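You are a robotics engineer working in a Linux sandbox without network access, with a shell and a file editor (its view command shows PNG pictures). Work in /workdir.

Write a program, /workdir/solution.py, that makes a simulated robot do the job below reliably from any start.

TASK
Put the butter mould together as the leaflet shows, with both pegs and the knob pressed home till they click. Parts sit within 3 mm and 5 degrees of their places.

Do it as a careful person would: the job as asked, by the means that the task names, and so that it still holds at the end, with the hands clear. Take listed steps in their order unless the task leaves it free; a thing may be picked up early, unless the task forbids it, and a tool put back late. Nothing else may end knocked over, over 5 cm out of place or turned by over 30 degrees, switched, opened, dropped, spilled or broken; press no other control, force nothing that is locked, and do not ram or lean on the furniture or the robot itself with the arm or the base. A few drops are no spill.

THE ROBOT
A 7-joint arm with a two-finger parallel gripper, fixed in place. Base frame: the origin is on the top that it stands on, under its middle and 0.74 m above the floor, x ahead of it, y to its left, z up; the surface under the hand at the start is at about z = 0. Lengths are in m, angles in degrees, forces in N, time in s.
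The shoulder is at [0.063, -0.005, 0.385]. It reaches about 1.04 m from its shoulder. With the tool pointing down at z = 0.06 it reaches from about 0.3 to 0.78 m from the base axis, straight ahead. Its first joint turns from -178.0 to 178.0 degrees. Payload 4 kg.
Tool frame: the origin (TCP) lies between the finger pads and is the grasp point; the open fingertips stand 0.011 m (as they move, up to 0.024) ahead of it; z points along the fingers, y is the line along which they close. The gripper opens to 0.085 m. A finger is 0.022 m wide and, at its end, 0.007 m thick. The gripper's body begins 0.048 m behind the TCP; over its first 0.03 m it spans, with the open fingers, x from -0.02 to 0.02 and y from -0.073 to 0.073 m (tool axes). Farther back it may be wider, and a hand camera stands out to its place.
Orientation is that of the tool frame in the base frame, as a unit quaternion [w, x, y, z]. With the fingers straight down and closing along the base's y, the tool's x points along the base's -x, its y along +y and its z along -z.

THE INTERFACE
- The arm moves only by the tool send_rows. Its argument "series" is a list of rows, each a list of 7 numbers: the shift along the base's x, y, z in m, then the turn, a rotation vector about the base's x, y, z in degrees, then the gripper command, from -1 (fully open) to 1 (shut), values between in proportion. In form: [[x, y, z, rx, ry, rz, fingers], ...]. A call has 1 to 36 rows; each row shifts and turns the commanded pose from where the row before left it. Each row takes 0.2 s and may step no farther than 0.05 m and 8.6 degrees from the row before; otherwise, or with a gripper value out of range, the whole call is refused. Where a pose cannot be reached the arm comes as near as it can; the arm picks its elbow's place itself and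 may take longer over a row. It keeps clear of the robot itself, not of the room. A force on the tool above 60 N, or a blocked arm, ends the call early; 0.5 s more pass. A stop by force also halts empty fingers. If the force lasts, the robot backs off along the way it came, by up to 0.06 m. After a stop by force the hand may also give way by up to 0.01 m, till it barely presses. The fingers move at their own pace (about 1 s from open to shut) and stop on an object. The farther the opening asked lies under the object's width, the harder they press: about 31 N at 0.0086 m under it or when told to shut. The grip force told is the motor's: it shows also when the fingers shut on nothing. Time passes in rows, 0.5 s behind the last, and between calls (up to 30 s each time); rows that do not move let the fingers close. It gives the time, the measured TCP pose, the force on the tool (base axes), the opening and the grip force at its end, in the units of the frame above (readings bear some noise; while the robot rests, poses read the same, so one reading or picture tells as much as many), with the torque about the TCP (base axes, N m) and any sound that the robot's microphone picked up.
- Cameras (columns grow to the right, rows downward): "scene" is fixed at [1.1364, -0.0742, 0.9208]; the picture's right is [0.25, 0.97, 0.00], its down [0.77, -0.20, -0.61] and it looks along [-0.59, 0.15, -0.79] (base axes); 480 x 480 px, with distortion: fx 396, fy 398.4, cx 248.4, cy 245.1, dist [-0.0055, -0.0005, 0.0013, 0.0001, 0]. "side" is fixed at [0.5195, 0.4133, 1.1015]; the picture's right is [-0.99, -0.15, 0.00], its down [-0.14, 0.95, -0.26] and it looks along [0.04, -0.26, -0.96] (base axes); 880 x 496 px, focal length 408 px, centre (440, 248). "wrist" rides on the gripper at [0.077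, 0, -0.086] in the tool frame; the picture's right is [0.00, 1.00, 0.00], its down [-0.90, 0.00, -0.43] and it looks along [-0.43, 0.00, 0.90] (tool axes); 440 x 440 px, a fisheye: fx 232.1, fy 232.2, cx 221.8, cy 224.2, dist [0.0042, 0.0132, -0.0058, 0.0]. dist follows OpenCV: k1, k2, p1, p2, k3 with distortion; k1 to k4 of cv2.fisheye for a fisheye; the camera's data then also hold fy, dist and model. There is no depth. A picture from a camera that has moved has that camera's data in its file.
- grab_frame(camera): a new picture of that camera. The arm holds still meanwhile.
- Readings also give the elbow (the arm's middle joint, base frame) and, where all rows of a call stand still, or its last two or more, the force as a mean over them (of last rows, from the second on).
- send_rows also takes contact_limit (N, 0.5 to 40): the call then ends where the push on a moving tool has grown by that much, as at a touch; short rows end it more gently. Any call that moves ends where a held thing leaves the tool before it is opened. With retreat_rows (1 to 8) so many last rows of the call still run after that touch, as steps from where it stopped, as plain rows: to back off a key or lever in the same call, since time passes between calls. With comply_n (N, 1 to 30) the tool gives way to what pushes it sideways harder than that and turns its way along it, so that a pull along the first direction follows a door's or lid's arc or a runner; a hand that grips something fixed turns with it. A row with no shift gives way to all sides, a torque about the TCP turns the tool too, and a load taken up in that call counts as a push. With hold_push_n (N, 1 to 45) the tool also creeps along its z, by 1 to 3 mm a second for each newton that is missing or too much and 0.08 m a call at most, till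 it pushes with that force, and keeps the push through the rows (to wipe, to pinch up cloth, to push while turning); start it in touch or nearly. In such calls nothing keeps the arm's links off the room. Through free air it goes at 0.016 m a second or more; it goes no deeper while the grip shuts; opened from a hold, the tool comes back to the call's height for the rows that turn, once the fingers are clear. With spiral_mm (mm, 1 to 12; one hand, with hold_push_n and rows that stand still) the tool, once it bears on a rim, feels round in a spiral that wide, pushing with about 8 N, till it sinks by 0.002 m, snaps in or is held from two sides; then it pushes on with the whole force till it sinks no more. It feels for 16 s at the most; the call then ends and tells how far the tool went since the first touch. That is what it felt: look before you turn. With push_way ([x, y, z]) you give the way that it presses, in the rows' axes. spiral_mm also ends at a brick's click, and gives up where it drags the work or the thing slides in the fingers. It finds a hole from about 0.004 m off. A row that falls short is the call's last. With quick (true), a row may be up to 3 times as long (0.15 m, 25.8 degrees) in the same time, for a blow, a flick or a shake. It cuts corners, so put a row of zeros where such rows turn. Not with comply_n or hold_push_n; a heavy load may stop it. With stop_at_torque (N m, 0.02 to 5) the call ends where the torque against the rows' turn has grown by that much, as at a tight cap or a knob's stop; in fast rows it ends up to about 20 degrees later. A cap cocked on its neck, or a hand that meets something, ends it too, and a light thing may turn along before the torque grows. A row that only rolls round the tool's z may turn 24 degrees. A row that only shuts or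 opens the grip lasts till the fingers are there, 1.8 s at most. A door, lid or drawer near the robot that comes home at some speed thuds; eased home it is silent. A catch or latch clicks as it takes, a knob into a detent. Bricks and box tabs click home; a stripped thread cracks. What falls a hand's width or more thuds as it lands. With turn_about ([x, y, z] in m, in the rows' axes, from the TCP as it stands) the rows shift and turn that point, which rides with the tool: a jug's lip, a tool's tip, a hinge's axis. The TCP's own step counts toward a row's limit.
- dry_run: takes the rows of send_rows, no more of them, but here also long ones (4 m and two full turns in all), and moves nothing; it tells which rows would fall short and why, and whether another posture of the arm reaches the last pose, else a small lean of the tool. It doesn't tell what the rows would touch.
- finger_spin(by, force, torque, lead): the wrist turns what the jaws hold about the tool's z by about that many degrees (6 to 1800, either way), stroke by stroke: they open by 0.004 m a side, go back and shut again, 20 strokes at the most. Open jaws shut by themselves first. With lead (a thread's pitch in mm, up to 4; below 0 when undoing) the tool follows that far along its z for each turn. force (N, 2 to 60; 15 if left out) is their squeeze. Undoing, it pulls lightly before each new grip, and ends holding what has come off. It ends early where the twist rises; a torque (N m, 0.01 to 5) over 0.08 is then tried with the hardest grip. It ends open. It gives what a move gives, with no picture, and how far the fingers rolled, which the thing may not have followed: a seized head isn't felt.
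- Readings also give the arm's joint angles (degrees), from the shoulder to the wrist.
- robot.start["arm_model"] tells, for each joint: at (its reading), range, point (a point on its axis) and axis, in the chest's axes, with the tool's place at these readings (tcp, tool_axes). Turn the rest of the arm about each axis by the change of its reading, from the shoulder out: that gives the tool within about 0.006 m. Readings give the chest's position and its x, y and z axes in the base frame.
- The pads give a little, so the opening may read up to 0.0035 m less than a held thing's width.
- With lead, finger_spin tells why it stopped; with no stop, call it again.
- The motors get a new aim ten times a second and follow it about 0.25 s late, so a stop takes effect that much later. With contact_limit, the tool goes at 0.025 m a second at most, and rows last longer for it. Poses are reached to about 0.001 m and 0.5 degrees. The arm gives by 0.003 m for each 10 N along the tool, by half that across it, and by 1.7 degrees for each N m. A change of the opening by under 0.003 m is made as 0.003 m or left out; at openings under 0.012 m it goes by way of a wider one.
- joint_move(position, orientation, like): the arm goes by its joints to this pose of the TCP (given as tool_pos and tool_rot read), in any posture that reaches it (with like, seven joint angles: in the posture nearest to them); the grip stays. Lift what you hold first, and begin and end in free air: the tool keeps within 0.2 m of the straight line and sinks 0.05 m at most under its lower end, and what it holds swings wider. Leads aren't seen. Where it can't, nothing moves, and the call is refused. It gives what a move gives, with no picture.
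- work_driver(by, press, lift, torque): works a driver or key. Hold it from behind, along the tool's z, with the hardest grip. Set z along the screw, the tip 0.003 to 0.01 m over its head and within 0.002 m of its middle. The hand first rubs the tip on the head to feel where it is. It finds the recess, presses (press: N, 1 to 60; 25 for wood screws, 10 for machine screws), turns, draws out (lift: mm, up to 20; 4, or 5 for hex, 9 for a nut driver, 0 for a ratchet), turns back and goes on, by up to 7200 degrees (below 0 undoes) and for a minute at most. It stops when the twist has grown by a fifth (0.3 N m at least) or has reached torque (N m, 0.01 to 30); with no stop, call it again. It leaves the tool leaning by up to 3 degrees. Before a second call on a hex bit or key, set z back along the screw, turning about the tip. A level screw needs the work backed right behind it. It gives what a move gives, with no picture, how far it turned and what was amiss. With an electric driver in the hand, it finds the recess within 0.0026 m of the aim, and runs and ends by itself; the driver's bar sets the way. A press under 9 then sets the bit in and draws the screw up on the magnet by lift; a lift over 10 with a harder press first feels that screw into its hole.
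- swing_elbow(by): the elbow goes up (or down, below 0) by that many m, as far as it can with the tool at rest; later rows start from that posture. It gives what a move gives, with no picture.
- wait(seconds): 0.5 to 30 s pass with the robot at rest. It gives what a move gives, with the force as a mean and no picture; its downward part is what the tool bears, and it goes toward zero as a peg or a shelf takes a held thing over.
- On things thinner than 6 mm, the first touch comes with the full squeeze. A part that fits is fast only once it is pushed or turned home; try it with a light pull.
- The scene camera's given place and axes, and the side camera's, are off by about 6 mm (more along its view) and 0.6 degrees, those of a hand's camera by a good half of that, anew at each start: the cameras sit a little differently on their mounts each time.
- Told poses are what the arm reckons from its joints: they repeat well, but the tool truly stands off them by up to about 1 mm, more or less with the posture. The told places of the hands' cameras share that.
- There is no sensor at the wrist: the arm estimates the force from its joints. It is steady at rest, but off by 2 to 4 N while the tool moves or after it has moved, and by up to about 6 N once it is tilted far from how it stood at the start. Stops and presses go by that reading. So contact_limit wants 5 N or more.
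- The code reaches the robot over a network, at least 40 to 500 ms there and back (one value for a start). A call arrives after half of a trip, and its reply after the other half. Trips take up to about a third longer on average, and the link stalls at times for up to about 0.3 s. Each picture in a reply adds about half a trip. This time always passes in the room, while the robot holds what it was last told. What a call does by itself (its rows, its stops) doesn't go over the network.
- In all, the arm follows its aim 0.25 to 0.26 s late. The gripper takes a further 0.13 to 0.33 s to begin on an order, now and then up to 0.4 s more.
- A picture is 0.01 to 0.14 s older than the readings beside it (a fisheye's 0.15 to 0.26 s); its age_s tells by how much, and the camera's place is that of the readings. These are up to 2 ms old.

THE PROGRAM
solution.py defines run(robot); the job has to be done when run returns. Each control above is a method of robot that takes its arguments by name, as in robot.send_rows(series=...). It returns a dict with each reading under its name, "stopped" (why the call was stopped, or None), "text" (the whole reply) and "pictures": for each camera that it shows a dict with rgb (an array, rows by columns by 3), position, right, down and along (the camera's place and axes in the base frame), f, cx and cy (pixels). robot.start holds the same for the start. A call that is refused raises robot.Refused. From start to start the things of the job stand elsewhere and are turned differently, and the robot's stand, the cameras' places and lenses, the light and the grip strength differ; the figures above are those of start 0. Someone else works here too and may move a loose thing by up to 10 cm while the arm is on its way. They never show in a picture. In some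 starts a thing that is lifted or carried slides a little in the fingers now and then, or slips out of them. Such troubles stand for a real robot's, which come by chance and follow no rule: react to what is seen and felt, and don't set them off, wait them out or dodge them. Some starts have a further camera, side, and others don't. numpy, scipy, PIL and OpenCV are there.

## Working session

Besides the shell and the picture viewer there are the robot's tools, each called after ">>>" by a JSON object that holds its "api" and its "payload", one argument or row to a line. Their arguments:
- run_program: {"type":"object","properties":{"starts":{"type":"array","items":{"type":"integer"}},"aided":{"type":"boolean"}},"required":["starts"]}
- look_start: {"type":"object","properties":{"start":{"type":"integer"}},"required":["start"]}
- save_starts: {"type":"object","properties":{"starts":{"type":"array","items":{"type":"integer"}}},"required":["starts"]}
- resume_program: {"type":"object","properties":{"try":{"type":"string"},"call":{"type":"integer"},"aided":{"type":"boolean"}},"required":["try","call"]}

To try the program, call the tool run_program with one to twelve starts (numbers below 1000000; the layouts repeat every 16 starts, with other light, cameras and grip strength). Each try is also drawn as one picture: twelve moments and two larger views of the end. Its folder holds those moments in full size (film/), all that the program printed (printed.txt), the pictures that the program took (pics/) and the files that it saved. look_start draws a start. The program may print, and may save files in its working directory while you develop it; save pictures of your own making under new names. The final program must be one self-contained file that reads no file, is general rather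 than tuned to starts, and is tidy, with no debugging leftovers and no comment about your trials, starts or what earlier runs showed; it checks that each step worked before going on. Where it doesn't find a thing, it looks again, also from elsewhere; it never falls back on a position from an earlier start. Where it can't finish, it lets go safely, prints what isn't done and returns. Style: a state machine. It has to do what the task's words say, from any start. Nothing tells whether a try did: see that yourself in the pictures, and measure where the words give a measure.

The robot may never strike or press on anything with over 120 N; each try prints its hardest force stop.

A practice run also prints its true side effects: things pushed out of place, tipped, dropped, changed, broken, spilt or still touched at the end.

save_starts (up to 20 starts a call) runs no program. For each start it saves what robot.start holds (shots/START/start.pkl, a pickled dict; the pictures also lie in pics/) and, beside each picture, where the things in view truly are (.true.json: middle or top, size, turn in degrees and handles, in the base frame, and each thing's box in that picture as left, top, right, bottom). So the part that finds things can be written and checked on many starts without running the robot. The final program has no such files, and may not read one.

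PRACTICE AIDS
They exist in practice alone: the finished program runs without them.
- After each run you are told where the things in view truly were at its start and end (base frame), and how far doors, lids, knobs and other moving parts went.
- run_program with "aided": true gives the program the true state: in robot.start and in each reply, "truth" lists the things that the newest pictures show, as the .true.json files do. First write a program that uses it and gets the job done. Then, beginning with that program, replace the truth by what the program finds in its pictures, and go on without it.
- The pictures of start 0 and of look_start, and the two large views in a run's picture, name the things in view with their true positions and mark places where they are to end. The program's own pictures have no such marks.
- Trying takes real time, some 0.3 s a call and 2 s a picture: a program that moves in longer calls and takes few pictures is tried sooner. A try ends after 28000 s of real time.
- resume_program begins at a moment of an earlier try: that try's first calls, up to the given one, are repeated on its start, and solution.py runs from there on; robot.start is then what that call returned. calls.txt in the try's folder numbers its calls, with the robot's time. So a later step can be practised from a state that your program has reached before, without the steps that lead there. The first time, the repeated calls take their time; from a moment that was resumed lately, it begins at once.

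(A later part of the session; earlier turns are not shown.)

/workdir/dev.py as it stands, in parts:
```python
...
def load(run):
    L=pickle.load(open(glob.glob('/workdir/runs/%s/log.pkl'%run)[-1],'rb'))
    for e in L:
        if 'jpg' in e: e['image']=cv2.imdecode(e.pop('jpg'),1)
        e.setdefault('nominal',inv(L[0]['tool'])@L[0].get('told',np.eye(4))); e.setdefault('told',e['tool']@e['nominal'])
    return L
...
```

```bash
cd /workdir && cat src/40_arm.py src/45_plan.py
```

```text
# ---------------------------------------------------------------- the arm

def tool_pose(p, yaw, pitch=0.0):
    """Fingers down, the camera looking toward heading `yaw`; `pitch` swings the fingers that way."""
    return pose(turn(Z, yaw) @ turn(Y, 180 - pitch), p)


class Kinematics:
    """Shoulder-elbow-wrist model of the arm, good enough to choose postures."""

    def __init__(self, start):
        model = start["arm_model"]
        points = np.array(model["point"]) + start["chest position"]
        self.shoulder = np.r_[points[0, :2], points[1, 2]]
        self.upper = np.linalg.norm(points[3] - points[1])
        self.fore = np.linalg.norm(points[5] - points[3])
        self.hand = np.linalg.norm(np.array(model["tcp"]) - model["point"][5])
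        self.range = np.array(model["range"], float)

    def forward(self, q):
        upper = turn(Z, q[0]) @ turn(Y, q[1]) @ turn(Z, -q[2])
        fore = upper @ turn(Y, q[3])
        hand = fore @ turn(Z, -q[4]) @ turn(Y, q[5]) @ turn(Z, 180 - q[6])
        return pose(hand, self.shoulder + self.upper * upper[:, 2] + self.fore * fore[:, 2] + self.hand * hand[:, 2])

    def solve(self, T):
        """Joint angles with the elbow upright and the forearm twisted least; None where the pose is out of reach."""
        line = T[:3, 3] - self.hand * T[:3, 2] - self.shoulder
        span = np.linalg.norm(line)
        bend = (span ** 2 - self.upper ** 2 - self.fore ** 2) / (2 * self.upper * self.fore)
        if abs(bend) >= 1:
            return None
        lift = np.arccos((self.upper ** 2 + span ** 2 - self.fore ** 2) / (2 * self.upper * span))
        q1, q2, q4 = heading(line), np.degrees(np.arccos(line[2] / span) - lift), np.degrees(np.arccos(bend))
        R = (turn(Z, q1) @ turn(Y, q2 + q4)).T @ T[:3, :3]
        q5, q6, q7 = -heading(R[:, 2]), np.degrees(np.arccos(np.clip(R[2, 2], -1, 1))), -heading((R[2, 0], -R[2, 1]))
        if abs(q5) > 90:
            q5, q6, q7 = wrap(q5 + 180), -q6, wrap(q7 + 180)
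        return np.array([q1, q2, 0, q4, q5, q6, q7])

    def strain(self, T):
        """How near the joints come to their limits at this tool pose; inf where it is not to be reached."""
        q = self.solve(T)
        if q is None:
            return np.inf
        room = np.minimum(q - self.range[:, 0], self.range[:, 1] - q)
        slack = np.r_[room - (70, 5, 10, 3, 25, 8, 15), q[3] - 22, 160 - abs(q[6] + q[4] * np.cos(np.radians(q[5])))]
        easy = np.array([15, 15, 15, 6, 40, 15, 25, 25, 25])
        sideways = (q[4] * min(1.0, abs(q[5]) / 12) / 65) ** 4
        return (np.clip(1 - slack / easy, 0, 1) ** 2).sum() + sideways if slack.min() > 0 else np.inf

    def outward(self, radius, azimuth, height):
        """The pose with the fingers down and the last joint at mid-range."""
        return tool_pose(np.r_[self.shoulder[:2] + radius * turn(Z, azimuth)[:2, 0], height], azimuth + 180)


class Arm:
    """Moves the robot and keeps track of the pose that it aims at."""

    def __init__(self, robot):
        self.robot = robot
        self.kinematics = Kinematics(robot.start)
        self.reading, self.datum = robot.start, 0.0
        self.aim = self.measured
        self.grip = -1.0
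        self.clicked = False

    @property
    def measured(self):
        w, x, y, z = self.reading["tool_rot"]
        return pose(Rotation.from_quat([x, y, z, w]).as_matrix(), self.reading["tool_pos"] - self.datum * Z)

    @property
    def width(self):
        return self.reading["gripper_width"]

    @property
    def force(self):
        return np.array(self.reading["contact_force"], float)

    @property
    def joints(self):
        return np.array(self.reading["joint angles"], float)

    def set_datum(self, height):
        """Counts heights from this one on."""
        self.datum, self.aim = self.datum + height, moved(self.aim, -height * Z)

    def arrived(self, T):
        distance, degrees = apart(T, self.measured)
        return not self.reading["stopped"] and distance < 3 * MM and degrees < 2.5

    def send(self, series, **options):
        self.reading = self.robot.send_rows(series=[[*map(float, row), self.grip] for row in series], **options)
        self.clicked |= any(sound in self.reading["text"] for sound in ("snap", "click"))

    def follow(self, poses, pace, **options):
        """Runs through the poses, `pace` m to a row at most, and comes to rest; tells whether the last was reached."""
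        way = []
        for A, B in zip([self.aim] + poses, poses + poses[-1:]):
            distance, degrees = apart(A, B)
            n = int(max(distance / pace, degrees / 5)) + 1
            way += [between(A, B, k / n) for k in range(1, n + 1)]
        for first in range(0, len(way), 36):
            series = []
            for T in way[first:first + 36]:
                series.append(np.r_[T[:3, 3] - self.aim[:3, 3], np.degrees(rotvec(T[:3, :3] @ self.aim[:3, :3].T))])
                self.aim = T
            self.send(series, **options)
            if not self.arrived(self.aim):
                self.aim = self.measured
                return False
        self.aim = between(self.aim, self.measured, 0.5)
        return True

    def line(self, T, pace=0.02, **options):
        return self.follow([T], pace, **options)

    def rise(self, by, pace=0.01, **options):
        return self.line(moved(self.aim, by * Z), pace, **options)

    def push_down(self, force, slide=(0, 0, 0), **options):
        self.send([np.r_[slide, 0, 0, 0] / 4] * 4, hold_push_n=force, push_way=[0, 0, -1], **options)
        self.aim = self.measured

    def swing(self, T, like):
        """Goes to T by the joints, into the posture nearest to the one given."""
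        x, y, z, w = map(float, Rotation.from_matrix(T[:3, :3]).as_quat())
        try:
            self.reading = self.robot.joint_move(position=(T[:3, 3] + self.datum * Z).tolist(), orientation=[w, x, y, z],
                                                 like=like.tolist())
        except self.robot.Refused:
            postures = np.linspace(self.joints, like, 8)[1:-1]
            return self.follow([self.kinematics.forward(q) for q in postures] + [T], 0.025)
        there = self.arrived(T)
        self.aim = between(T, self.measured, 0.5 if there else 1.0)
        return there

    def jaws(self, opening):
        self.grip = float(np.clip(1 - 2 * opening / SPAN, -1, 1))
        self.send([np.zeros(6)])
# ---------------------------------------------------------------- choosing grips and ways

TILT_LIMIT = 66
BACK = 0.07
MARGINS = ((5 * MM, 0.0), (3.3 * MM, 0.7), (2.2 * MM, 2.0))
REGRIP = 12.0
CAMERA_CORNERS = np.array([(122, -24, -65), (122, 24, -65), (75, 0, -62)]) * MM

Plan = collections.namedtuple("Plan", "cost grip width tool opening targets")
Stance = collections.namedtuple("Stance", "cost tool opening target")
NOWHERE = Stance(np.inf, None, None, None)


def crowding(gap):
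    """The cost of passing a thing at this distance."""
    return np.where(gap > 0.9 * MM, (3 * MM / np.clip(gap, 0.9 * MM, 6 * MM)) ** 2 - 0.25, np.inf)


def leaning(tools):
    tilt = np.degrees(np.arccos(np.clip(-tools[..., 2, 2], -1, 1)))
    return np.where(tilt < TILT_LIMIT, (tilt / 25) ** 2, np.inf)


def tip_corners(openings):
    """The corners of both fingertips (tool frame) for each of the openings."""
    corners = [(np.full_like(openings, x), side * (openings / 2 + y), fingertip(openings))
               for x in (-11 * MM, 0, 11 * MM) for y in (0, 7 * MM) for side in (-1, 1)]
    return np.moveaxis(np.array(corners), -1, 0)


@functools.lru_cache(maxsize=None)
def grips(kind):
    """Every way to hold a kind of thing: the tool's poses in its frame, the widths between the pads, the costs."""
    found = []
    offsets = (0, 3, -3, 6, -6) if kind.round else (0,)
    for axis, width, point, awkward in kind.holds:
        _, skin, berth = hand(round(width) + 2)
        skin = np.r_[skin[(berth > 0) & (berth < 8 * MM)], skin[berth == 10 * MM][::3]]
        for side, degrees, offset in itertools.product((1, -1), np.arange(0, 360, 7.5), offsets):
            z = turn(axis, degrees) @ np.roll(axis, 1)
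            R = np.c_[np.cross(side * axis, z), side * axis, z]
            for bite, shallow in ((2, 4.0), (4, 2.0), (7, 0.7), (11, 0.2), (16, 0.0)):
                G = pose(R, np.array(point) * MM + R @ (offset * MM, 0, bite * MM - fingertip(width * MM)))
                inside = apply(inv(G), kind.skin)
                depth = fingertip(width * MM) - inside[np.abs(inside[:, 0]) < 11 * MM, 2].min()
                if depth > 38 * MM or kind.shape.distance(apply(G, skin)).min() < 1.5 * MM:
                    break
                found.append((G, width * MM, awkward + shallow + (offset / 6) ** 2 + max(0, depth / MM - 26) / 6))
    return tuple(map(np.array, zip(*found)))


class Targets:
    """Poses at which a part may be let go, each with what it costs from there on; the first `final` are its place."""

    def __init__(self, planner, part, poses, costs, final):
        self.planner, self.part, self.poses, self.costs, self.final = planner, part, poses, costs, final
        self.mould, self.rows, self.stances = planner.world.mould.T, {}, {}

    def least(self, chosen):
        """For each of these grips, a cost that letting go can't go under."""
        G, widths, _ = grips(self.part.kind)
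        new = [g for g in chosen if g not in self.rows]
        for k in range(0, len(new), 200):
            some = new[k:k + 200]
            self.rows.update(zip(some, self.planner.bounds(self.part, self.poses, self.costs, G[some], widths[some])))
        return np.array([self.rows[g].min(initial=np.inf) for g in chosen])

    def best(self, g):
        if g not in self.stances:
            G, widths, _ = grips(self.part.kind)
            self.stances[g] = self.planner.best_stance(self.part, self.poses @ G[g], self.rows[g], self.costs, widths[g])
        return self.stances[g]


class Planner:
    """Chooses grips, places and ways that keep the hand clear of things and within the arm's reach."""

    def __init__(self, world, kinematics):
        self.world, self.kinematics = world, kinematics

    def clearance(self, tools, opening, *but):
        _, skin, berth = hand(round(opening / MM))
        return (self.world.gaps(np.array([apply(T, skin) for T in tools]), *but) - berth).min()

    def stance(self, tool, width, part):
        """What it costs to work at this pose, coming or going open along the fingers and shut straight up."""
        back = [tool @ shift(z=-d) for d in (0, 0.012, 0.03, BACK)]
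        up = [moved(tool, d * Z) for d in (0, 0.012, 0.03, 0.06, 0.12)]
        cost = self.kinematics.strain(tool) + 0.5 * max(self.kinematics.strain(T) for T in (back[-1], up[-1]))
        if np.isinf(cost):
            return NOWHERE
        shut, best = self.clearance(up[:-1], width, part), NOWHERE
        for margin, tight in MARGINS:
            if tight + crowding(shut) < best.cost:
                opening = width + 2 * margin
                room = tight + float(crowding(min(shut, self.clearance(back, opening, part))))
                best = min(best, Stance(room, tool, opening, None), key=lambda stance: stance.cost)
        return best._replace(cost=best.cost + cost + float(leaning(tool)))

    def bounds(self, part, poses, extra, G, widths):
        """For each grip on the part at each of its poses, a cost that it can't go under."""
        tools = poses[None] @ G[:, None]
        least = leaning(tools) + extra
        g, s = np.nonzero(np.isfinite(least))
        for k in range(0, len(g), 4000):
            i, j = g[k:k + 4000], s[k:k + 4000]
            tips = [tip_corners(widths[i] + more) for more in (0, 2 * MARGINS[-1][0])]
            tips = np.concatenate(tips + [np.tile(CAMERA_CORNERS, (len(i), 1, 1))], axis=1)
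            P = tips @ tools[i, j, :3, :3].transpose(0, 2, 1) + tools[i, j, None, :3, 3]
            least[i, j] += crowding(self.world.gaps(P, part, reach=6 * MM).min(1))
        return least

    def best_stance(self, part, tools, least, extra, width, limit=np.inf):
        best = NOWHERE
        for k in np.argsort(least):
            if not least[k] < min(limit, best.cost - 0.1):
                break
            stance = self.stance(tools[k], width, part)
            if stance.cost + extra[k] < best.cost:
                best = stance._replace(cost=stance.cost + extra[k], target=k)
        return best

    def fetch(self, part, T, targets, shunned=(), limit=np.inf, slack=0.2):
        """The best grip for taking the part from pose T to one of the targets."""
        G, widths, own = grips(part.kind)
        own = own + sum(4.0 * (np.abs(G - grip).max((1, 2)) < 0.14) for grip in shunned)
        poses = T @ part.kind.symmetries
        picks = self.bounds(part, poses, 0.0, G, widths)
        least = own + picks.min(1)
        usable = np.flatnonzero(least < limit)
        least[usable] += targets.least(usable)
        best = None
        for g in usable[np.argsort(least[usable])][:800]:
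            if not least[g] < limit:
                break
            rest = own[g] + targets.best(g).cost
            if rest < limit:
                pick = self.best_stance(part, poses @ G[g], picks[g], np.zeros(len(poses)), widths[g], limit - rest)
                if rest + pick.cost < limit:
                    best = Plan(rest + pick.cost, G[g], widths[g], pick.tool, pick.opening, targets)
                    limit = best.cost - slack
        return best

    def resting_poses(self, part):
        """Ways to lay the part on a few spots of the table that have room for it and for the hand."""
        kind, poses = part.kind, []
        spots = np.array(list(itertools.product(np.arange(0.0, 0.7, 0.02), np.arange(-0.35, 0.6, 0.02))))
        radius = np.linalg.norm(spots - self.kinematics.shoulder[:2], axis=1)
        merit = np.minimum(self.world.room(spots, part), 0.11) - 0.4 * np.abs(radius - 0.47)
        for spot in thinned(spots[np.argsort(-merit)], 0.1)[:3]:
            for rest, yaw in itertools.product(kind.rests[:kind.steady], range(0, 360, 30)):
                T = shift(*spot) @ spin(Z, yaw) @ rest
                if (self.world.room(apply(T, kind.corners)[:, :2], part).min() > 0.012
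                        and all(np.any(np.array(kind.apart(T, other)) > (MM, 1)) for other in poses)):
                    poses.append(T)
        return poses

    def aside(self, part):
        """Targets for having the part out of the way, or for taking it up anew, upright if it can be."""
        poses = self.resting_poses(part)
        costs = np.repeat([angle(T[:3, 2], Z) / 10 for T in poses], len(part.kind.symmetries))
        return Targets(self, part, np.array([T @ part.kind.symmetries for T in poses]).reshape(-1, 4, 4), costs, 0)

    def ways(self, part, step):
        """Ever more targets for the part: its place, then poses on the table that are one, two or more regrips from that."""
        kind = part.kind
        goal, early = [self.world.mould.T @ shift(z=z) @ step.T for z in step.early], list(step.early / (7 * MM))

        def targets(poses, costs):
            return Targets(self, part, np.concatenate([T @ kind.symmetries for T in goal + poses]),
                           np.repeat(early + costs, len(kind.symmetries)), len(goal) * len(kind.symmetries))

        if kind is step.kind:
            last = targets([], [])
            yield last
            poses = self.resting_poses(part)
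            costs = np.full(len(poses), np.inf)
            for regrips in (1, 2, 3):
                for k in np.flatnonzero(np.isinf(costs)):
                    plan = self.fetch(part, poses[k], last, limit=26 * regrips, slack=2.0)
                    costs[k] = plan.cost + REGRIP if plan else np.inf
                good = np.flatnonzero(np.isfinite(costs))
                last = targets([poses[k] for k in good], list(costs[good]))
                yield last
        yield self.aside(part)

    def choose_grip(self, part, step, shunned=()):
        """The best grip on the part: one that takes it to its place, or else to the table for a better one."""
        best = None
        for regrips, targets in enumerate(self.ways(part, step)):
            if targets.final or not best:
                best = self.fetch(part, part.T, targets, shunned, best.cost if best else np.inf) or best
            if best and best.cost < 24 * (regrips + 1):
                break
        return best

    def put(self, part, grip, width, targets):
        """The best stance for letting go of the held part at one of the targets, turning it no more than need be."""
        costs = targets.costs + [apart(T, part.T)[1] / 500 for T in targets.poses]
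        least = self.bounds(part, targets.poses, costs, grip[None], np.array([width]))[0]
        return self.best_stance(part, targets.poses @ grip, least, costs, width)

    def choose_drag(self, part):
        """Where to set the shut fingertips on a part, and the way along which to draw it toward open ground; or None."""
        world, skin, ways = self.world, apply(part.T, part.kind.skin), []
        touching = min(world.gaps(skin, part).min(), 0) - 1.5 * MM
        for direction in ring(1, 0, 24):
            for way in np.outer(np.arange(0.01, 0.1, 0.01), direction):
                if world.gaps(skin + way, part).min() < touching:
                    break
                reach = np.linalg.norm((part.middle + way - self.kinematics.shoulder)[:2])
                room = np.clip(world.room((skin + way)[::4, :2], part), -0.08, 0.03).mean()
                if np.linalg.norm(way) > 0.025 and world.inland(part.middle + way) > 0.04:
                    ways.append((room - 0.15 * abs(reach - 0.47), way))
        top = skin[~part.kind.shape.hides(part.kind.skin, apply(inv(part.T), part.middle + Z), 0.3 * MM)]
        spots = thinned(top[np.argsort(np.linalg.norm((top - part.middle)[:, :2], axis=1))], 0.012)[:6]
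        for _, way in sorted(ways, key=lambda entry: -entry[0])[:40:2]:
            best = NOWHERE
            for (k, spot), yaw, pitch in itertools.product(enumerate(spots), range(0, 360, 45), (0, 25, -25)):
                tool = tool_pose(spot, yaw, pitch) @ shift(z=-fingertip(0))
                tools = [moved(tool, by) for by in (0.05 * Z, 0.02 * Z, 0 * Z, way / 3, way / 1.5, way)]
                cost = k + abs(pitch) / 12 + max(map(self.kinematics.strain, tools))
                if cost < best.cost:
                    cost += crowding(self.clearance(tools, 0, part))
                    best = Stance(cost, tool, 0, None) if cost < best.cost else best
            if best.tool is not None:
                return best.tool, way
        return None

    def route(self, A, joints, B, points, *but):
        """The lowest safe way from A to B for these points of the tool frame: up, across and down.

        Gives the poses over A and B and the postures that lead from one to the other; none for a short, straight way.
        """
        K = self.kinematics
        distance, degrees = apart(A, B)
        upright = K.solve(A)
        drift = np.zeros(7) if upright is None else joints - upright
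        straight = distance < 0.16 and degrees < 25 and np.abs(drift[:4]).max() < 25
        for height in np.arange(max(A[2, 3], B[2, 3]), 0.5, 0.02):
            up, over = (moved(T, (height - T[2, 3]) * Z) for T in (A, B))
            if K.solve(over) is None:
                break
            first, last = joints if K.solve(up) is None else K.solve(up) + drift, K.solve(over)
            share = np.linspace(0, 1, 25)
            across = [between(up, over, t) if straight else K.forward(first + t * (last - first)) for t in share]
            legs = 0 if straight else int(abs(last[0] - first[0]) / 65) + 1
            found = up, [first + (last - first) * (k + 1) / legs for k in range(legs)], over
            if self.world.gaps(np.array([apply(T, points) for T in across]), *but).min() > (0.015 if straight else 0.035):
                break
        return found
```

```bash
cd /workdir && cat dev_tail.py r2.py b0.py b1.py lg.sh build.py
```

```text
# ================= development hooks (not part of the final program)
import pickle as _pk, time as _time, os as _os, traceback as _tb
np.set_printoptions(precision=2, suppress=True, linewidth=220)
_LOG = []
_KINDS = {k.name: k for k in (BASE, LONG_SIDE, SHORT_END, BLOCK, PLUNGER, YOKE, COLLAR, PEG, KNOB, LEAFLET, RACK, BOARD)}
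_TRUE = {'long side': 'long side', 'short end': 'short end', 'carved block': 'carved block', 'plunger': 'plunger', 'yoke': 'yoke', 'collar': 'stop collar', 'peg': 'yoke peg', 'knob': 'plunger knob'}
def _draw(v, items, sc=2):
    im = cv2.resize(np.clip(v.image[..., ::-1], 0, 255).astype(np.uint8), None, fx=sc, fy=sc, interpolation=cv2.INTER_CUBIC)
    for th in items:
        l, n = visible_contour(v, th.kind.shape, th.T, [o for o in items if o is not th])
        for p in (v.project(apply(th.T, l)) + .5) * sc - .5:
            cv2.circle(im, (int(p[0] * 16), int(p[1] * 16)), 8, (0, 0, 255), -1, cv2.LINE_AA, 4)
    return im
def _d(T):
    d = pose_step(T); return np.r_[d[:3] * 1e3, np.degrees(d[3:])]
_run0, _init0 = Job.run, Job.__init__
def _init(self, robot):
    self.resumed = None
    if robot.start['time_s'] > 0.5:
        self.resumed = st = _pk.loads(_RESUME)
        robot.start = dict(robot.start, **{k: st['start'][k] for k in ('arm_model', 'chest position', 'pictures')})
    _init0(self, robot)
    if self.resumed:
        w = self.world; self.arm.set_datum(st['datum']); self.camera.__dict__.update(st['camera']); w.edges, w.rim = st['edges'], st['rim']
        w.mould.T, w.leaflet.T, w.boards[0].T, w.boards[1].T = st['fixed']
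        for step in STEPS[:st['done']]: w.build_in([p for p in w.loose if p.kind is step.kind][0], step)
        w.loose = [Thing(_KINDS[n], T) for n, T in st['loose']]
Job.__init__ = _init
Job.done = property(lambda self: len(STEPS) - len(self.world.todo))
def _run(self):
    log = open('log.txt', 'w'); shots = []; robot = self.robot; world = self.world
    def say(*a): print(*a, file=log, flush=True)
    send0, pic0, sp0, sm0, tr0, sh0, lo0, ip0 = self.arm.send, self.picture, self.sight_part, world.sight_mould, world.track, self.sight_hole, self.lower, self.in_place
    def send(series, **o):
        send0(series, **o); r = self.arm.reading
        extra = [l for l in r['text'].split('\n') if l and not l.startswith(('time_s', 'tool_', 'contact_', 'torque', 'gripper_', 'grasp_', 'joint a', 'elbow', 'chest', 'truth', 'mean force', 'joints allow', 'stopped in row'))]
        if r['stopped'] or extra or 'hold_push_n' in o or not self.arm.arrived(self.arm.aim) or (len(series) == 1 and self.arm.grip == 1):
            say('    send', len(series), {k: v for k, v in o.items() if k != 'push_way'}, 't%.0f' % r['time_s'], 'z%.1f' % (r['tool_pos'][2] * 1e3), 'off', (self.arm.measured[:3, 3] - self.arm.aim[:3, 3]).round(4) * 1e3, 'F', np.array(r['contact_force']), 'w%.1f' % (r['gripper_width'] * 1e3), 'STOP ' + str(r['stopped']).replace('the force on the tool changed by as much as was asked', 'touch').replace('stopped in ', '').split('; the comm')[0][:120] if r['stopped'] else '', ' | '.join(extra)[:300])
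    g0 = robot.grab_frame; truth = [None]
    class R:
        Refused = robot.Refused
        def grab_frame(_, **k):
            r = g0(**k); t = r.get('truth'); truth[0] = t['things'] if isinstance(t, dict) else t; return r
    self.robot = R()
    def true_of(th):
        c = [t for t in truth[0] or [] if t['name'] == _TRUE.get(th.kind.name)]
        if not c or th.T is None: return ''
        t = min(c, key=lambda t: np.linalg.norm(t['centre'] - th.middle))
        return 'TRUE-est %s tilt %s/%.1f yaw %s/%.1f' % (((t['centre'] - th.middle) * 1e3).round(1), t.get('tilt'), angle(th.T[:3, 2], Z), t['yaw'], heading(th.T[:3, 0]))
    def picture():
        v = pic0(); v.truth = truth[0]; shots.append(v); return v
    def sight_part(view, doubt):
        ok = sp0(view, doubt); (ok or doubt or self.visits['align'] < 0) and say('    part', 'SLID' if ok else '', _d(inv(self.grip) @ self.plan.grip).round(1), true_of(self.part)); return ok
    def sight_mould(views):
        T = world.mould.T; ok = sm0(views); d = _d(inv(T) @ world.mould.T)[[0, 1, 2, 5]]
        if not ok or np.abs(d).max() > 0.7: say('    mould', ok, d)
        return ok
    def sight_hole(view):
        e = sh0(view); say('    hole', e[:2] * 1e3); return e
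    def lower(h, aside):
        r = lo0(h, aside); say('    lowered', aside[:2] * 1e3, 'to %.1f: %.1f' % (h * 1e3, r * 1e3)); return r
    def in_place(T):
        ok = ip0(T); a = self.step.kind.apart(T, world.mould.T @ self.step.T); say('    in_place', ok, '%.1f mm %.1f deg' % (a[0] * 1e3, a[1]), true_of(Thing(self.step.kind, world.mould.T @ self.step.T))); return ok
    def track(th, *a, **k):
        m = th.middle; s = tr0(th, *a, **k)
        if th is self.part or s < 1 or np.linalg.norm(th.middle - m) > 0.005: say('    track', th.kind.name, '%.2f' % s, (th.middle * 1e3).round(0), 'by', ((th.middle - m) * 1e3).round(0), true_of(th) or 'tilt %.1f' % angle(th.T[:3, 2], Z))
        return s
    self.arm.send, self.picture, self.sight_part, world.sight_mould, world.track, self.sight_hole, self.lower, self.in_place = send, picture, sight_part, sight_mould, track, sight_hole, lower, in_place
    sw0, re0, sb0 = self.arm.swing, world.recognise, world.sight_boards
    def recognise(th, views, p, guesses):
        s, T = re0(th, views, p, guesses); th = Thing(th.kind, T); say('    recog %.2f' % s, 'spot', (p * 1e3).round(0), len(views), 'views', None if th.T is None else ((th.middle * 1e3).round(0), 'on mould', (apply(inv(world.mould.T), th.middle) * 1e3).round(0), 'up', th.T[2, :3].round(2)), true_of(th) or [((np.array(t['centre']) * 1e3).round(0), t.get('tilt')) for t in truth[0] or [] if t['name'] == _TRUE.get(th.kind.name)]); return s, T
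    def sight_boards(views, p):
        old = [b.T for b in world.boards]; sb0(views, p)
        for T, b in zip(old, world.boards):
            if T is not None and np.abs(_d(inv(T) @ b.T)).max() > 1.5: say('    board', b.kind.name, _d(inv(T) @ b.T)[[0, 1, 5]])
    world.recognise, world.sight_boards = recognise, sight_boards
    rng = np.random.default_rng(int(abs(robot.start['tool_pos'][1]) * 1e6 + robot.start['pictures']['wrist']['rgb'].sum() % 1000 if 'rgb' in robot.start['pictures']['wrist'] else 0)); phase = [None]; built = list(range(self.done))
    def forced(name):
        arm = self.arm
        if name == 'begin_step': phase[0] = rng.choice(['carry', 'mid', 'align', 'align', 'low']) if self.done in _DROP and rng.random() < _RATE else None
        if self.grip is None or name != {'carry': 'carry', 'mid': 'carry', 'align': 'align', 'low': 'align'}.get(phase[0]): return False
        say('FORCED DROP', phase[0]); trail.append('DROP-' + phase[0]); rows = np.zeros((2, 6))
        if phase[0] == 'mid':
            to = (world.mould.middle - self.part.middle) * (1, 1, 0); arm.rise(0.07); arm.line(moved(arm.aim, to * rng.uniform(0.2, 0.8))); rows[:, :3] = unit(to) * 0.02
        if phase[0] == 'low': arm.line(self.hover(self.step.depth + rng.uniform(0.006, 0.025)), 8 * MM)
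        phase[0] = None; arm.grip = min(1 - 2 * (arm.width + 0.006) / SPAN, 1) if arm.width < 0.078 else -1.0; arm.send(list(rows) + [np.zeros(6)] * 3); arm.aim = arm.measured
        if name == 'align': arm.rise(0.03)
        return True
    def swing(T, q):
        ok = sw0(T, q)
        if not ok or np.abs(self.arm.joints - q).max() > 15: say('    swing', ok, q.round(0), self.arm.joints, self.arm.reading['stopped'], 'w%.1f' % (self.arm.width * 1e3))
        return ok
    self.arm.swing = swing
    count = [0]; trail = []
    def wrapped(name):
        f = getattr(self, name)
        def g():
            t0 = _time.process_time()
            say(name, self.part.kind.name if self.part else '', 't%.1f' % self.arm.reading['time_s'], 'pic', count[0])
            if name == 'begin_step':
                trail.append('|')
                _pk.dump(dict(start={k: (robot.start[k] if k != 'pictures' else {'wrist': {q: robot.start[k]['wrist'][q] for q in ('position', 'right', 'down', 'along')}}) for k in ('arm_model', 'chest position', 'pictures')}, datum=self.arm.datum, camera=self.camera.__dict__, edges=world.edges, rim=world.rim, fixed=[t.T for t in (world.mould, world.leaflet, *world.boards)], done=self.done, loose=[(p.kind.name, p.T) for p in world.loose], time=self.arm.reading['time_s']), open('state%02d.pkl' % self.done, 'wb'))
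            elif self.visits[name] > 1 and name in ('survey', 'calibrate', 'locate', 'align', 'insert', 'press') or name in ('search', 'inspect', 'recover', 'lay_down', 'put_aside', 'give_up', 'seek_mould', 'make_room', 'drag'): trail.append(name)
            try:
                nxt = self.recover if forced(name) else f()
                if name == 'assess' and self.done in _DRAG and self.dropped and nxt is self.plan_grip and not self.visits['drag']: nxt = self.drag
                if name == 'end_step': built.append(self.done - 1)
                if _DROP and self.grip is None and nxt and (self.visits['search'] > 2 or self.visits['inspect'] > 7 or self.visits['make_room'] > 5 or self.visits['locate'] > 9) and name != 'end_step':
                    say('SKIP'); trail.append('SKIP'); nxt = self.give_up
            finally:
                for v in shots:
                    items = world.things()
                    if self.grip is not None: items = [t for t in items if t is not self.part] + [Thing(self.part.kind, v.tool @ inv(self.grip))]
                    _LOG.append(dict(n=count[0], state=name, jpg=cv2.imencode('.png', v.raw)[1], nominal=self.camera.nominal, focal=v.focal, centre=v.centre, dist=v.dist, tool=v.tool, opening=v.opening, mount=self.camera.mount, table=self.camera.table, grip=self.grip, plan_grip=self.plan and self.plan.grip, width=self.plan and self.plan.width, part=self.part and self.part.kind.name, placed=self.done, built=list(built), spot=self.spots[-1] if self.spots else None, things=[(t.kind.name, t.T) for t in items], truth=v.truth, edges=world.edges, rim=world.rim))
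                    count[0] += 1
                del shots[:]
            if name == 'plan_grip' and self.plan: say('    plan %.1f' % self.plan.cost, 'direct', len(self.plan.targets.poses) == self.plan.targets.final, 'w%.0f open %.0f' % (self.plan.width * 1e3, self.plan.opening * 1e3), 'tilt %.0f' % angle(self.plan.tool[:3, 2], -Z), 'tcp', (self.plan.grip[:3, 3] * 1e3).round(0))
            if name == 'carry' and self.stance and self.stance.tool is not None: say('    stance %.1f tilt %.0f early %.0f' % (self.stance.cost, angle(self.stance.tool[:3, 2], -Z), self.early * 1e3))
            if name == 'calibrate': say('    mount', _d(self.camera.mount), 'datum %.2f' % (self.arm.datum * 1e3), 'missing', [t.kind.name for t in [world.leaflet, *world.boards, *world.loose] if t.T is None])
            if name == 'align' and self.grip is not None: say('    held', true_of(self.part))
            if name == 'insert' and self.grip is not None: say('    at', _d(inv(world.mould.T @ self.goal) @ self.arm.measured @ inv(self.grip)).round(1))
            say('    cpu %.1f' % (_time.process_time() - t0)) if _time.process_time() - t0 > 6 else None
            if len(trail) > _TRAIL and name != 'give_up': return self.give_up
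            return nxt
        g.__name__ = name
        return g
    for name in _STATES: setattr(self, name, wrapped(name))
    if self.resumed: self.survey = self.begin_step
    try: _run0(self)
    except Exception: say(_tb.format_exc()); print(_tb.format_exc()[-600:])
    finally:
        _pk.dump(_LOG, open('log.pkl', 'wb')); print(' '.join(trail), 't%.0f' % self.arm.reading['time_s'])
Job.run = _run
_v0 = View.__init__
def _vi(self, picture, camera, tcp, opening):
    _v0(self, picture, camera, tcp, opening); self.raw = np.asarray(picture['rgb'], np.uint8); self.opening = opening
View.__init__ = _vi
_names = [n for n in Job.__dict__ if not n.startswith('_') and n != 'done']
_STATES = _names[_names.index('survey'):]
_DROP, _RATE, _DRAG = (), 1.0, ()
_TRAIL = 45
from dev import *
import sys,time,os,tools
TRUE={'long side': 'long side', 'short end': 'short end', 'carved block': 'carved block', 'plunger': 'plunger', 'yoke': 'yoke', 'collar': 'stop collar', 'peg': 'yoke peg', 'knob': 'plunger knob'}
def groups(L):
    out=[];cur=[]
    for e in L:
        if e['state']=='inspect' and (not cur or len(cur)<6 and np.allclose(e['spot'][:2],cur[-1]['spot'][:2])) : cur.append(e)
        else:
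            if len(cur)>2: out.append(cur)
            cur=[e] if e['state']=='inspect' else []
    if len(cur)>2: out.append(cur)
    return out
def scene(L,g):
    e=g[-1]; W=world_of(e); kind=KINDS[e['part']]
    left=sum(s.kind is kind for s in STEPS[e['placed']:])+sum(i not in e['built'] and STEPS[i].kind is kind and 'KEEP' in e for i in range(e['placed'])); same=[t for t in W.loose if t.kind is kind]
    if len(same)>=left: W.loose.remove(min(same,key=lambda t:np.linalg.norm(t.middle[:2]-e['spot'][:2])))
    part=Thing(kind); W.loose.append(part); cam=view_of(e).camera
    return W,part,[W.screen(view_of(x,cam)) for x in g],e
if __name__=='__main__':
  for arg in sys.argv[1:]:
    run,_,sel=arg.partition(':'); L=load(run)
    if run<'019': recalibrate(L,run)
    for g in groups(L):
        if sel and str(g[0]['n']) not in sel.split(','): continue
        W,part,V,e=scene(L,g); spot=e['spot'][:2]; t0=time.time()
        if run<'019': W.mould.T=recalibrate(L,run)[0]; W.mould.T[2,3]=0
        by=np.linalg.norm(spot-W.mould.middle[:2])<.12; spot=np.r_[spot,.055 if by else .02]; guesses=[]; ok=None
        if W.mould.distance(spot)<.08: ok=W.sight_mould(V); guesses=[W.mould.T@s.T for s in STEPS[e['placed']:] if s.kind is part.kind]
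        W.sight_boards(V,spot); s,part.T=W.recognise(part,V,spot,guesses)
        tr=[t for t in e['truth'] if t['name']==TRUE[part.kind.name]]; p=spot if part.T is None else part.middle
        t=min(tr,key=lambda t:np.linalg.norm(t['centre']-p)) if tr else None
        print(run,g[0]['n'],part.kind.name,ok,'%.2f'%s,t and ((t['centre']-p)*1e3).round(1),t and t['tilt'],None if part.T is None else round(angle(part.T[:3,2],Z)),'%.0fs'%(time.time()-t0),flush=True)
def bench():
    S=pickle.load(open('v/scenes.pkl','rb'))
    for key,s in S.items():
        def get(s=s):
            for x in s['g']:
                if 'jpg' in x: x['image']=cv2.imdecode(x.pop('jpg'),1)
            return scene(None,s['g'])
        yield key,s['T'],get
"""builds the benchmark of recorded ring-view scenes: v/scenes.pkl"""
from r2 import *
try: out=pickle.load(open('v/scenes.pkl','rb'))
except Exception: out={}
for arg in sys.argv[1:]:
    run,_,sel=arg.partition(':'); L=load(run); M=None
    if run<'019': M=recalibrate(L,run)[0]; M[2,3]=0
    for g in groups(L):
        n=g[0]['n']
        if sel and str(n) not in sel.split(','): continue
        W,part,V,e=scene(L,g); kind=part.kind
        if M is not None: e['things']=[(a,M if a in('base','mould') else T) for a,T in e['things']]; W.mould.T=M
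        if run=='018_start36' and n>80:
            e['things']=e['things']+[('long side',out[run,77]['T'])]+([('short end',out[run,117]['T'])] if n>140 else []); W.loose+=[Thing(LONG_SIDE,out[run,77]['T'])]+([Thing(SHORT_END,out[run,117]['T'])] if n>140 else [])
        built=[apply(W.mould.T@STEPS[i].T,kind.middle) for i in e['built'] if STEPS[i].kind is kind]
        known=built+[t.middle for t in W.loose if t.kind is kind and t.T is not None]
        tr=[t for t in e['truth'] if t['name']==TRUE[kind.name] and all(np.linalg.norm(p-t['centre'])>.012 for p in known)]
        tr=min(tr,key=lambda t:np.linalg.norm(t['centre'][:2]-e['spot'][:2])) if tr else None; T=None
        if tr:
            c=np.array(tr['centre']); R=Relief(V,c,kind.radius+.02,lambda P:W.gaps(P,part,reach=.01)); G=W.mould.T@W.todo[0].T
            cands=[moved(U,c-apply(U,kind.middle)) for U in [G]+R.propose(kind,8)+[spin(Z,tr['yaw']+a)@r for r in kind.rests for a in (0,90,180,270)]]
            fits=[fit(kind.shape,U,V,W.near(c,.2,part),frame_at(c),spread(1,1,1,6,6,6),(8,6,5,4,3,2.5,2.5)) for U in cands]
            T,s=max(fits,key=lambda f:f[1]-100*np.linalg.norm(apply(f[0],kind.middle)-c))
            print(run,n,kind.name,'%.2f'%s,((apply(T,kind.middle)-c)*1e3).round(1),tr['tilt'],round(angle(T[:3,2],Z)),'off spot %.0f'%(1e3*np.linalg.norm(c[:2]-e['spot'][:2])),flush=True)
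        else: print(run,n,kind.name,'absent')
        for x in g: x['jpg']=cv2.imencode('.png',x.pop('image'))[1]
        out[run,n]=dict(g=g,T=T)
pickle.dump(out,open('v/scenes.pkl','wb'))
from r2 import *
import core
def make(gain,firm,bright,thr,gapw):
    def agreement(view, q, normal, P, other):
        middle = P[:, P.shape[1] // 2]
        def carried(step):
            ray = view.rays(q + step)
            return other.project(view.eye + ray * (middle[:, 2:] - view.eye[2]) / ray[:, 2:]) - other.project(middle)
        along, across = unit(carried(normal[:, ::-1] * (1, -1))), carried(normal)
        theirs, facing, nearest = other.edges
        u = other.project(P)
        k = nearest[tuple(np.clip(np.rint(2 * u), 0, np.array(nearest.shape[::-1]) - 1).astype(int).T[::-1])].T
        off = u - theirs[k]
        gap = np.abs((off * facing[k]).sum(2)) + np.maximum(np.linalg.norm(off, axis=2) - 1.2, 0)
        like = np.exp(-0.5 * (gap / gapw) ** 2 - 0.5 * ((facing[k] * along[:, None]).sum(2) / 0.3) ** 2)
        i, j = np.nonzero(like > 0.03)
        sides = []
        for side in (-2.2, 2.2):
            ratio = np.log((sample(other.image, u[i, j] + side * across[i]) + 12) / (sample(view.image, q + side * normal)[i] + 12))
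            sides.append(np.exp(-0.5 * (ratio.mean(1) / bright) ** 2 - 1.5 * ratio.var(1) / 0.08 ** 2))
        like[i, j] *= 0.25 + 0.5 * np.maximum(*sides) + 0.25 * np.minimum(*sides)
        return like * other.sees(u), other.sees(u)
    def triangulate(view, views, p, reach, gaps):
        q, normal = (array[::2] for array in view.edges[:2])
        ray = view.rays(q)
        near = (np.linalg.norm(np.cross(ray, p - view.eye), axis=1) < reach) & (ray[:, 2] < -0.4)
        q, normal, ray = q[near], normal[near], ray[near]
        drops = 1 / np.linspace(1 / (view.eye[2] + 4 * MM), 1 / max(view.eye[2] - 0.17, 0.1), 140)
        P = view.eye - ray[:, None] * (drops / ray[:, 2:])[..., None]
        A=np.array([agreement(view, q, normal, P, other) for other in views if other is not view],float)
        if gain: score=np.sort(A[:,0],axis=0)[-gain:].mean(0)*.8
        else:
            votes, voters = A.sum(0); score = votes / np.maximum(voters, max(len(views) - 2, 2))
        peak = (score == ndimage.maximum_filter1d(score, 9, axis=1)) & (score > 0.2)
        merit = np.zeros(score.shape)
        if peak.any():
            gap = gaps(P[peak]); merit[peak] = score[peak] + 0.2 * (np.abs(gap) < 2.5 * MM) - (gap < -2.5 * MM)
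        second, best = np.sort(merit, axis=1)[:, -2:].T; k=np.arange(len(P)), merit.argmax(1)
        return P[k][(best > np.maximum(thr, second + 0.1)) & (score[k]>firm)]
    return triangulate
VAR=eval(sys.argv[2]); 
for key,T,get in bench():
    if '%s:%d'%(key[0][-2:],key[1]) not in sys.argv[1].split(','): continue
    W,part,V,e=get(); kind=part.kind; c=apply(T,kind.middle); row=[]
    for var in VAR:
        core.triangulate=make(*var); R=Relief(V,c,.1,lambda P:W.gaps(P,part,reach=.01)); back=inv(T); loc=apply(back,R.strange); on=(np.abs(kind.shape.distance(loc))<2*MM).sum()
        ag=sum(kind.shape.hides(apply(back,cl),apply(back,eye),1.5*MM).sum() for eye,cl in R.sights)/3
        row.append('%3d/%3d/%2d %5.2f'%(on,len(loc)-on,ag,R.match(kind,T)))
    print(key[0][-2:],'%3d'%key[1],'%-12s'%kind.name,' | '.join(row),flush=True)
sed -e 's/array//g; s/  */ /g; s/\[ /[/g; s/ \]/]/g' runs/$1/log.txt | grep -v -E "^(plan_grip|release|grasp|choose|begin_step|end_step)" | sed -n "${2:-1},${3:-9999}p" | cut -c1-${4:-220}
import glob,sys
s='\n\n'.join(open(f).read() for f in sorted(glob.glob('/workdir/src/*.py')))
open('/workdir/core.py','w').write(s)
```

```bash
cd /workdir && cp -r src src_old4 && cat dev.py && cat r4.py && python - <<'P'
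import pickle
S=pickle.load(open('v/scenes.pkl','rb'))
for k,s in S.items(): print(k,s['g'][-1]['part'],s['T'] is not None,len(s['g']))
P
```

```text
import pickle,glob,re,numpy as np
def surveys():
    out={}
    for f in sorted(glob.glob('/workdir/runs/01[012]_start*/survey.pkl')):
        n=int(re.search(r'start(\d+)',f).group(1)); s,o=pickle.load(open(f,'rb'))
        tr=[]
        for t in [s['truth']]+[x[4] for x in o]:
            for th in (t['things'] if isinstance(t,dict) else t or []):
                if not any(u['name']==th['name'] and np.linalg.norm(np.array(u['centre'])-th['centre'])<.005 for u in tr): tr.append(th)
        out[n%16]=(s,o,tr)
    return out
from core import *
NAMES={'butter mould base':BASE,'long side':LONG_SIDE,'short end':SHORT_END,'carved block':BLOCK,'plunger':PLUNGER,'yoke':YOKE,'stop collar':COLLAR,'yoke peg':PEG,'plunger knob':KNOB,'leaflet':LEAFLET,'slotted board':RACK,'butter board':BOARD}
def true_pose(t):
    k=NAMES[t['name']]; R=turn(Z,t['yaw'])
    mid=k.middle if k is not RACK else np.array([0,0,.009])
    return pose(R,np.array(t['centre'])-R@mid)
def draw(v,items,sc=3,colour=(0,0,255)):
    im=cv2.resize(np.clip(v.image[...,::-1],0,255).astype(np.uint8),None,fx=sc,fy=sc,interpolation=cv2.INTER_CUBIC)
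    for th in items:
        if th.T is None: continue
        l,n=visible_contour(v,th.kind.shape,th.T,[o for o in items if o is not th and o.T is not None])
        for p in (v.project(apply(th.T,l))+.5)*sc-.5: cv2.circle(im,(int(p[0]*16),int(p[1]*16)),11,colour,-1,cv2.LINE_AA,4)
    return im
def survey_views(o,cam):
    V=[View(x[1],cam,x[2],x[3]) for x in o if x[0]!='scene']; cam.learn_colour(V); return V
KINDS={k.name:k for k in (BASE,LONG_SIDE,SHORT_END,BLOCK,PLUNGER,YOKE,COLLAR,PEG,KNOB,LEAFLET,RACK,BOARD)}
def load(run):
    L=pickle.load(open(glob.glob('/workdir/runs/%s/log.pkl'%run)[-1],'rb'))
    for e in L:
        if 'jpg' in e: e['image']=cv2.imdecode(e.pop('jpg'),1)
        e.setdefault('nominal',inv(L[0]['tool'])@L[0].get('told',np.eye(4))); e.setdefault('told',e['tool']@e['nominal'])
    return L
def things_of(e):
    out=[]
    for n,T in e['things']:
        k=KINDS.get(n)
        if k is None:
            sh=copy.deepcopy(BASE.shape)
            for st in [STEPS[i] for i in e.get('built',range(e['placed']))]: sh.add(st.kind.shape,st.T)
            k=Kind('mould',sh,'wood',flips=[Z],dyed=PLINTH)
        out.append(Thing(k,T))
    return out
def view_of(e,cam=None):
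    if cam is None:
        cam=Camera.__new__(Camera); cam.nominal=e['nominal']; cam.mount=e['mount']; cam.table=e['table']; cam.margin=5
    T=e['told']
    return View(dict(rgb=e['image'],right=T[:3,0],down=T[:3,1],along=T[:3,2],position=T[:3,3],f=e['focal'][0],fy=e['focal'][1],cx=e['centre'][0],cy=e['centre'][1],dist=e['dist']),cam,e['tool'][:3,3],e['opening'])
def dd(T):
    d=pose_step(T); return np.r_[d[:3]*1e3,np.degrees(d[3:])]
def mould_of(e): return [T for n,T in e['things'] if n in('base','mould')][0]
np.set_printoptions(precision=2,suppress=True,linewidth=200)
def state_world(run,done):
    st=pickle.load(open('/workdir/runs/%s/state%02d.pkl'%(run,done),'rb')); w=World(); w.edges,w.rim=st['edges'],st['rim']
    w.mould.T,w.leaflet.T,w.boards[0].T,w.boards[1].T=st['fixed']
    for step in STEPS[:st['done']]: w.build_in([p for p in w.loose if p.kind is step.kind][0],step)
    w.loose=[Thing(KINDS[n],T) for n,T in st['loose']]
    return w,Kinematics(st['start'])
def world_of(e,drop=()):
    W=World(); W.edges,W.rim=e['edges'],e['rim']; th=things_of(e)
    W.loose=[t for t in th if t.kind.holds and t.kind.name not in drop]; W.boards=[t for t in th if t.kind in (BOARD,RACK)]
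    W.todo=[s for i,s in enumerate(STEPS) if i not in e.get('built',range(e['placed']))]
    W.mould=[t for t in th if t.kind.name in('base','mould')][0]; W.leaflet=([t for t in th if t.kind is LEAFLET]+[Thing(LEAFLET)])[0]
    return W
def recalibrate(L,run):
    """new-style calibration on a logged run; rewrites mount in later entries"""
    e=L[0]; cam=view_of(e).camera; cam.forget(); sv=[x for x in L if x['state']=='survey'][-7:]; cv=[x for x in L if x['state']=='calibrate'][-6:]
    calibrate(cam,BASE.shape,mould_of(sv[-1]),[view_of(x,cam) for x in sv])
    T=calibrate(cam,BASE.shape,mould_of(cv[-1]),[view_of(x,cam) for x in cv],height=.7)
    for x in L: x['mount']=cam.mount
    return T,cam,[view_of(x,cam) for x in cv]
from r2 import *
import core
run,n=sys.argv[1],int(sys.argv[2]); L=load(run); G={g[0]['n']:g for g in groups(L)}
W,part,V,e=scene(L,G[n]); spot=e['spot'][:2]; by=np.linalg.norm(spot-W.mould.middle[:2])<.12; spot=np.r_[spot,.055 if by else .02]; kind=part.kind
print(W.sight_mould(V)); relief=Relief(V,spot,.16,lambda P:W.gaps(P,part,reach=.01))
tr=min([t for t in e['truth'] if t['name']==TRUE[kind.name]],key=lambda t:np.linalg.norm(t['centre']-spot)); c=np.array(tr['centre']); print(c,tr['tilt'],'strange',len(relief.strange),'near',(np.linalg.norm(relief.strange-c,axis=1)<kind.radius).sum())
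gs=[W.mould.T@s.T for s in W.todo if s.kind is kind]; gs+=[moved(gs[0],c-apply(gs[0],kind.middle))]
ps=relief.propose(kind,24); res=[]
for k,T in enumerate(gs+ps):
    s,U=W.judge(kind,T,V,(8, 7, 6, 5, 4, 3, 2.5, 2.5),but=[part],relief=relief); oth=W.near(apply(U,kind.middle),kind.radius+.08,part)
    sup=fit(kind.shape,U,V,oth,U,spread(.1,.1,.1,.1,.1,.1),(2.5,))[1]
    res.append((k-len(gs),s,'sup %.2f match %.2f col %.2f sunk %.2f clash %d stands %d'%(sup,relief.match(kind,U),colour_match(kind,U,V,oth),W.sunk(kind,U),W.clashes(kind,U,oth),W.stands(kind,U,oth)),((apply(U,kind.middle)-c)*1e3).round(1),round(angle(U[:3,2],Z))))
for r in res[:len(gs)]+sorted(res[len(gs):],key=lambda r:-r[1])[:3]+sorted(res[len(gs):],key=lambda r:np.linalg.norm(r[3]))[:2]: print('  #%d %.2f'%r[:2],*r[2:])
ims=[]
for v in V[::2]:
    im=draw(v,[],3)
    for p in (v.project(relief.strange)+.5)*3: cv2.circle(im,(int(p[0]),int(p[1])),2,(255,0,0),-1)
    x,y=np.clip(v.project(c).astype(int)*3-270,0,780); ims.append(im[y:y+540,x:x+540])
tools.sheet(ims,3,'/workdir/v/%s.jpg'%sys.argv[3],1)
('018_start35', 18) carved block True 6
('018_start35', 36) long side True 6
('018_start35', 49) long side True 6
('018_start35', 67) long side True 6
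('018_start35', 101) short end True 6
('018_start35', 195) short end True 6
('018_start35', 213) short end True 6
('018_start36', 18) carved block True 6
('018_start36', 36) long side True 6
('018_start36', 47) long side True 6
('018_start36', 56) long side True 6
('018_start36', 77) long side True 6
('018_start36', 88) short end True 6
('018_start36', 117) short end True 6
('018_start36', 157) plunger True 6
('018_start36', 190) yoke True 6
('020_start37', 36) long side True 6
('020_start37', 47) short end True 5
('020_start37', 52) short end True 6
('020_start37', 89) plunger True 6
('020_start37', 95) plunger True 6
('020_start37', 146) peg True 6
('020_start37', 159) peg True 6
('020_start37', 172) peg True 6
('020_start38', 36) long side True 6
('020_start38', 56) short end True 6
('020_start38', 67) plunger True 6
('020_start38', 80) plunger True 6
('020_start38', 93) plunger True 6
```

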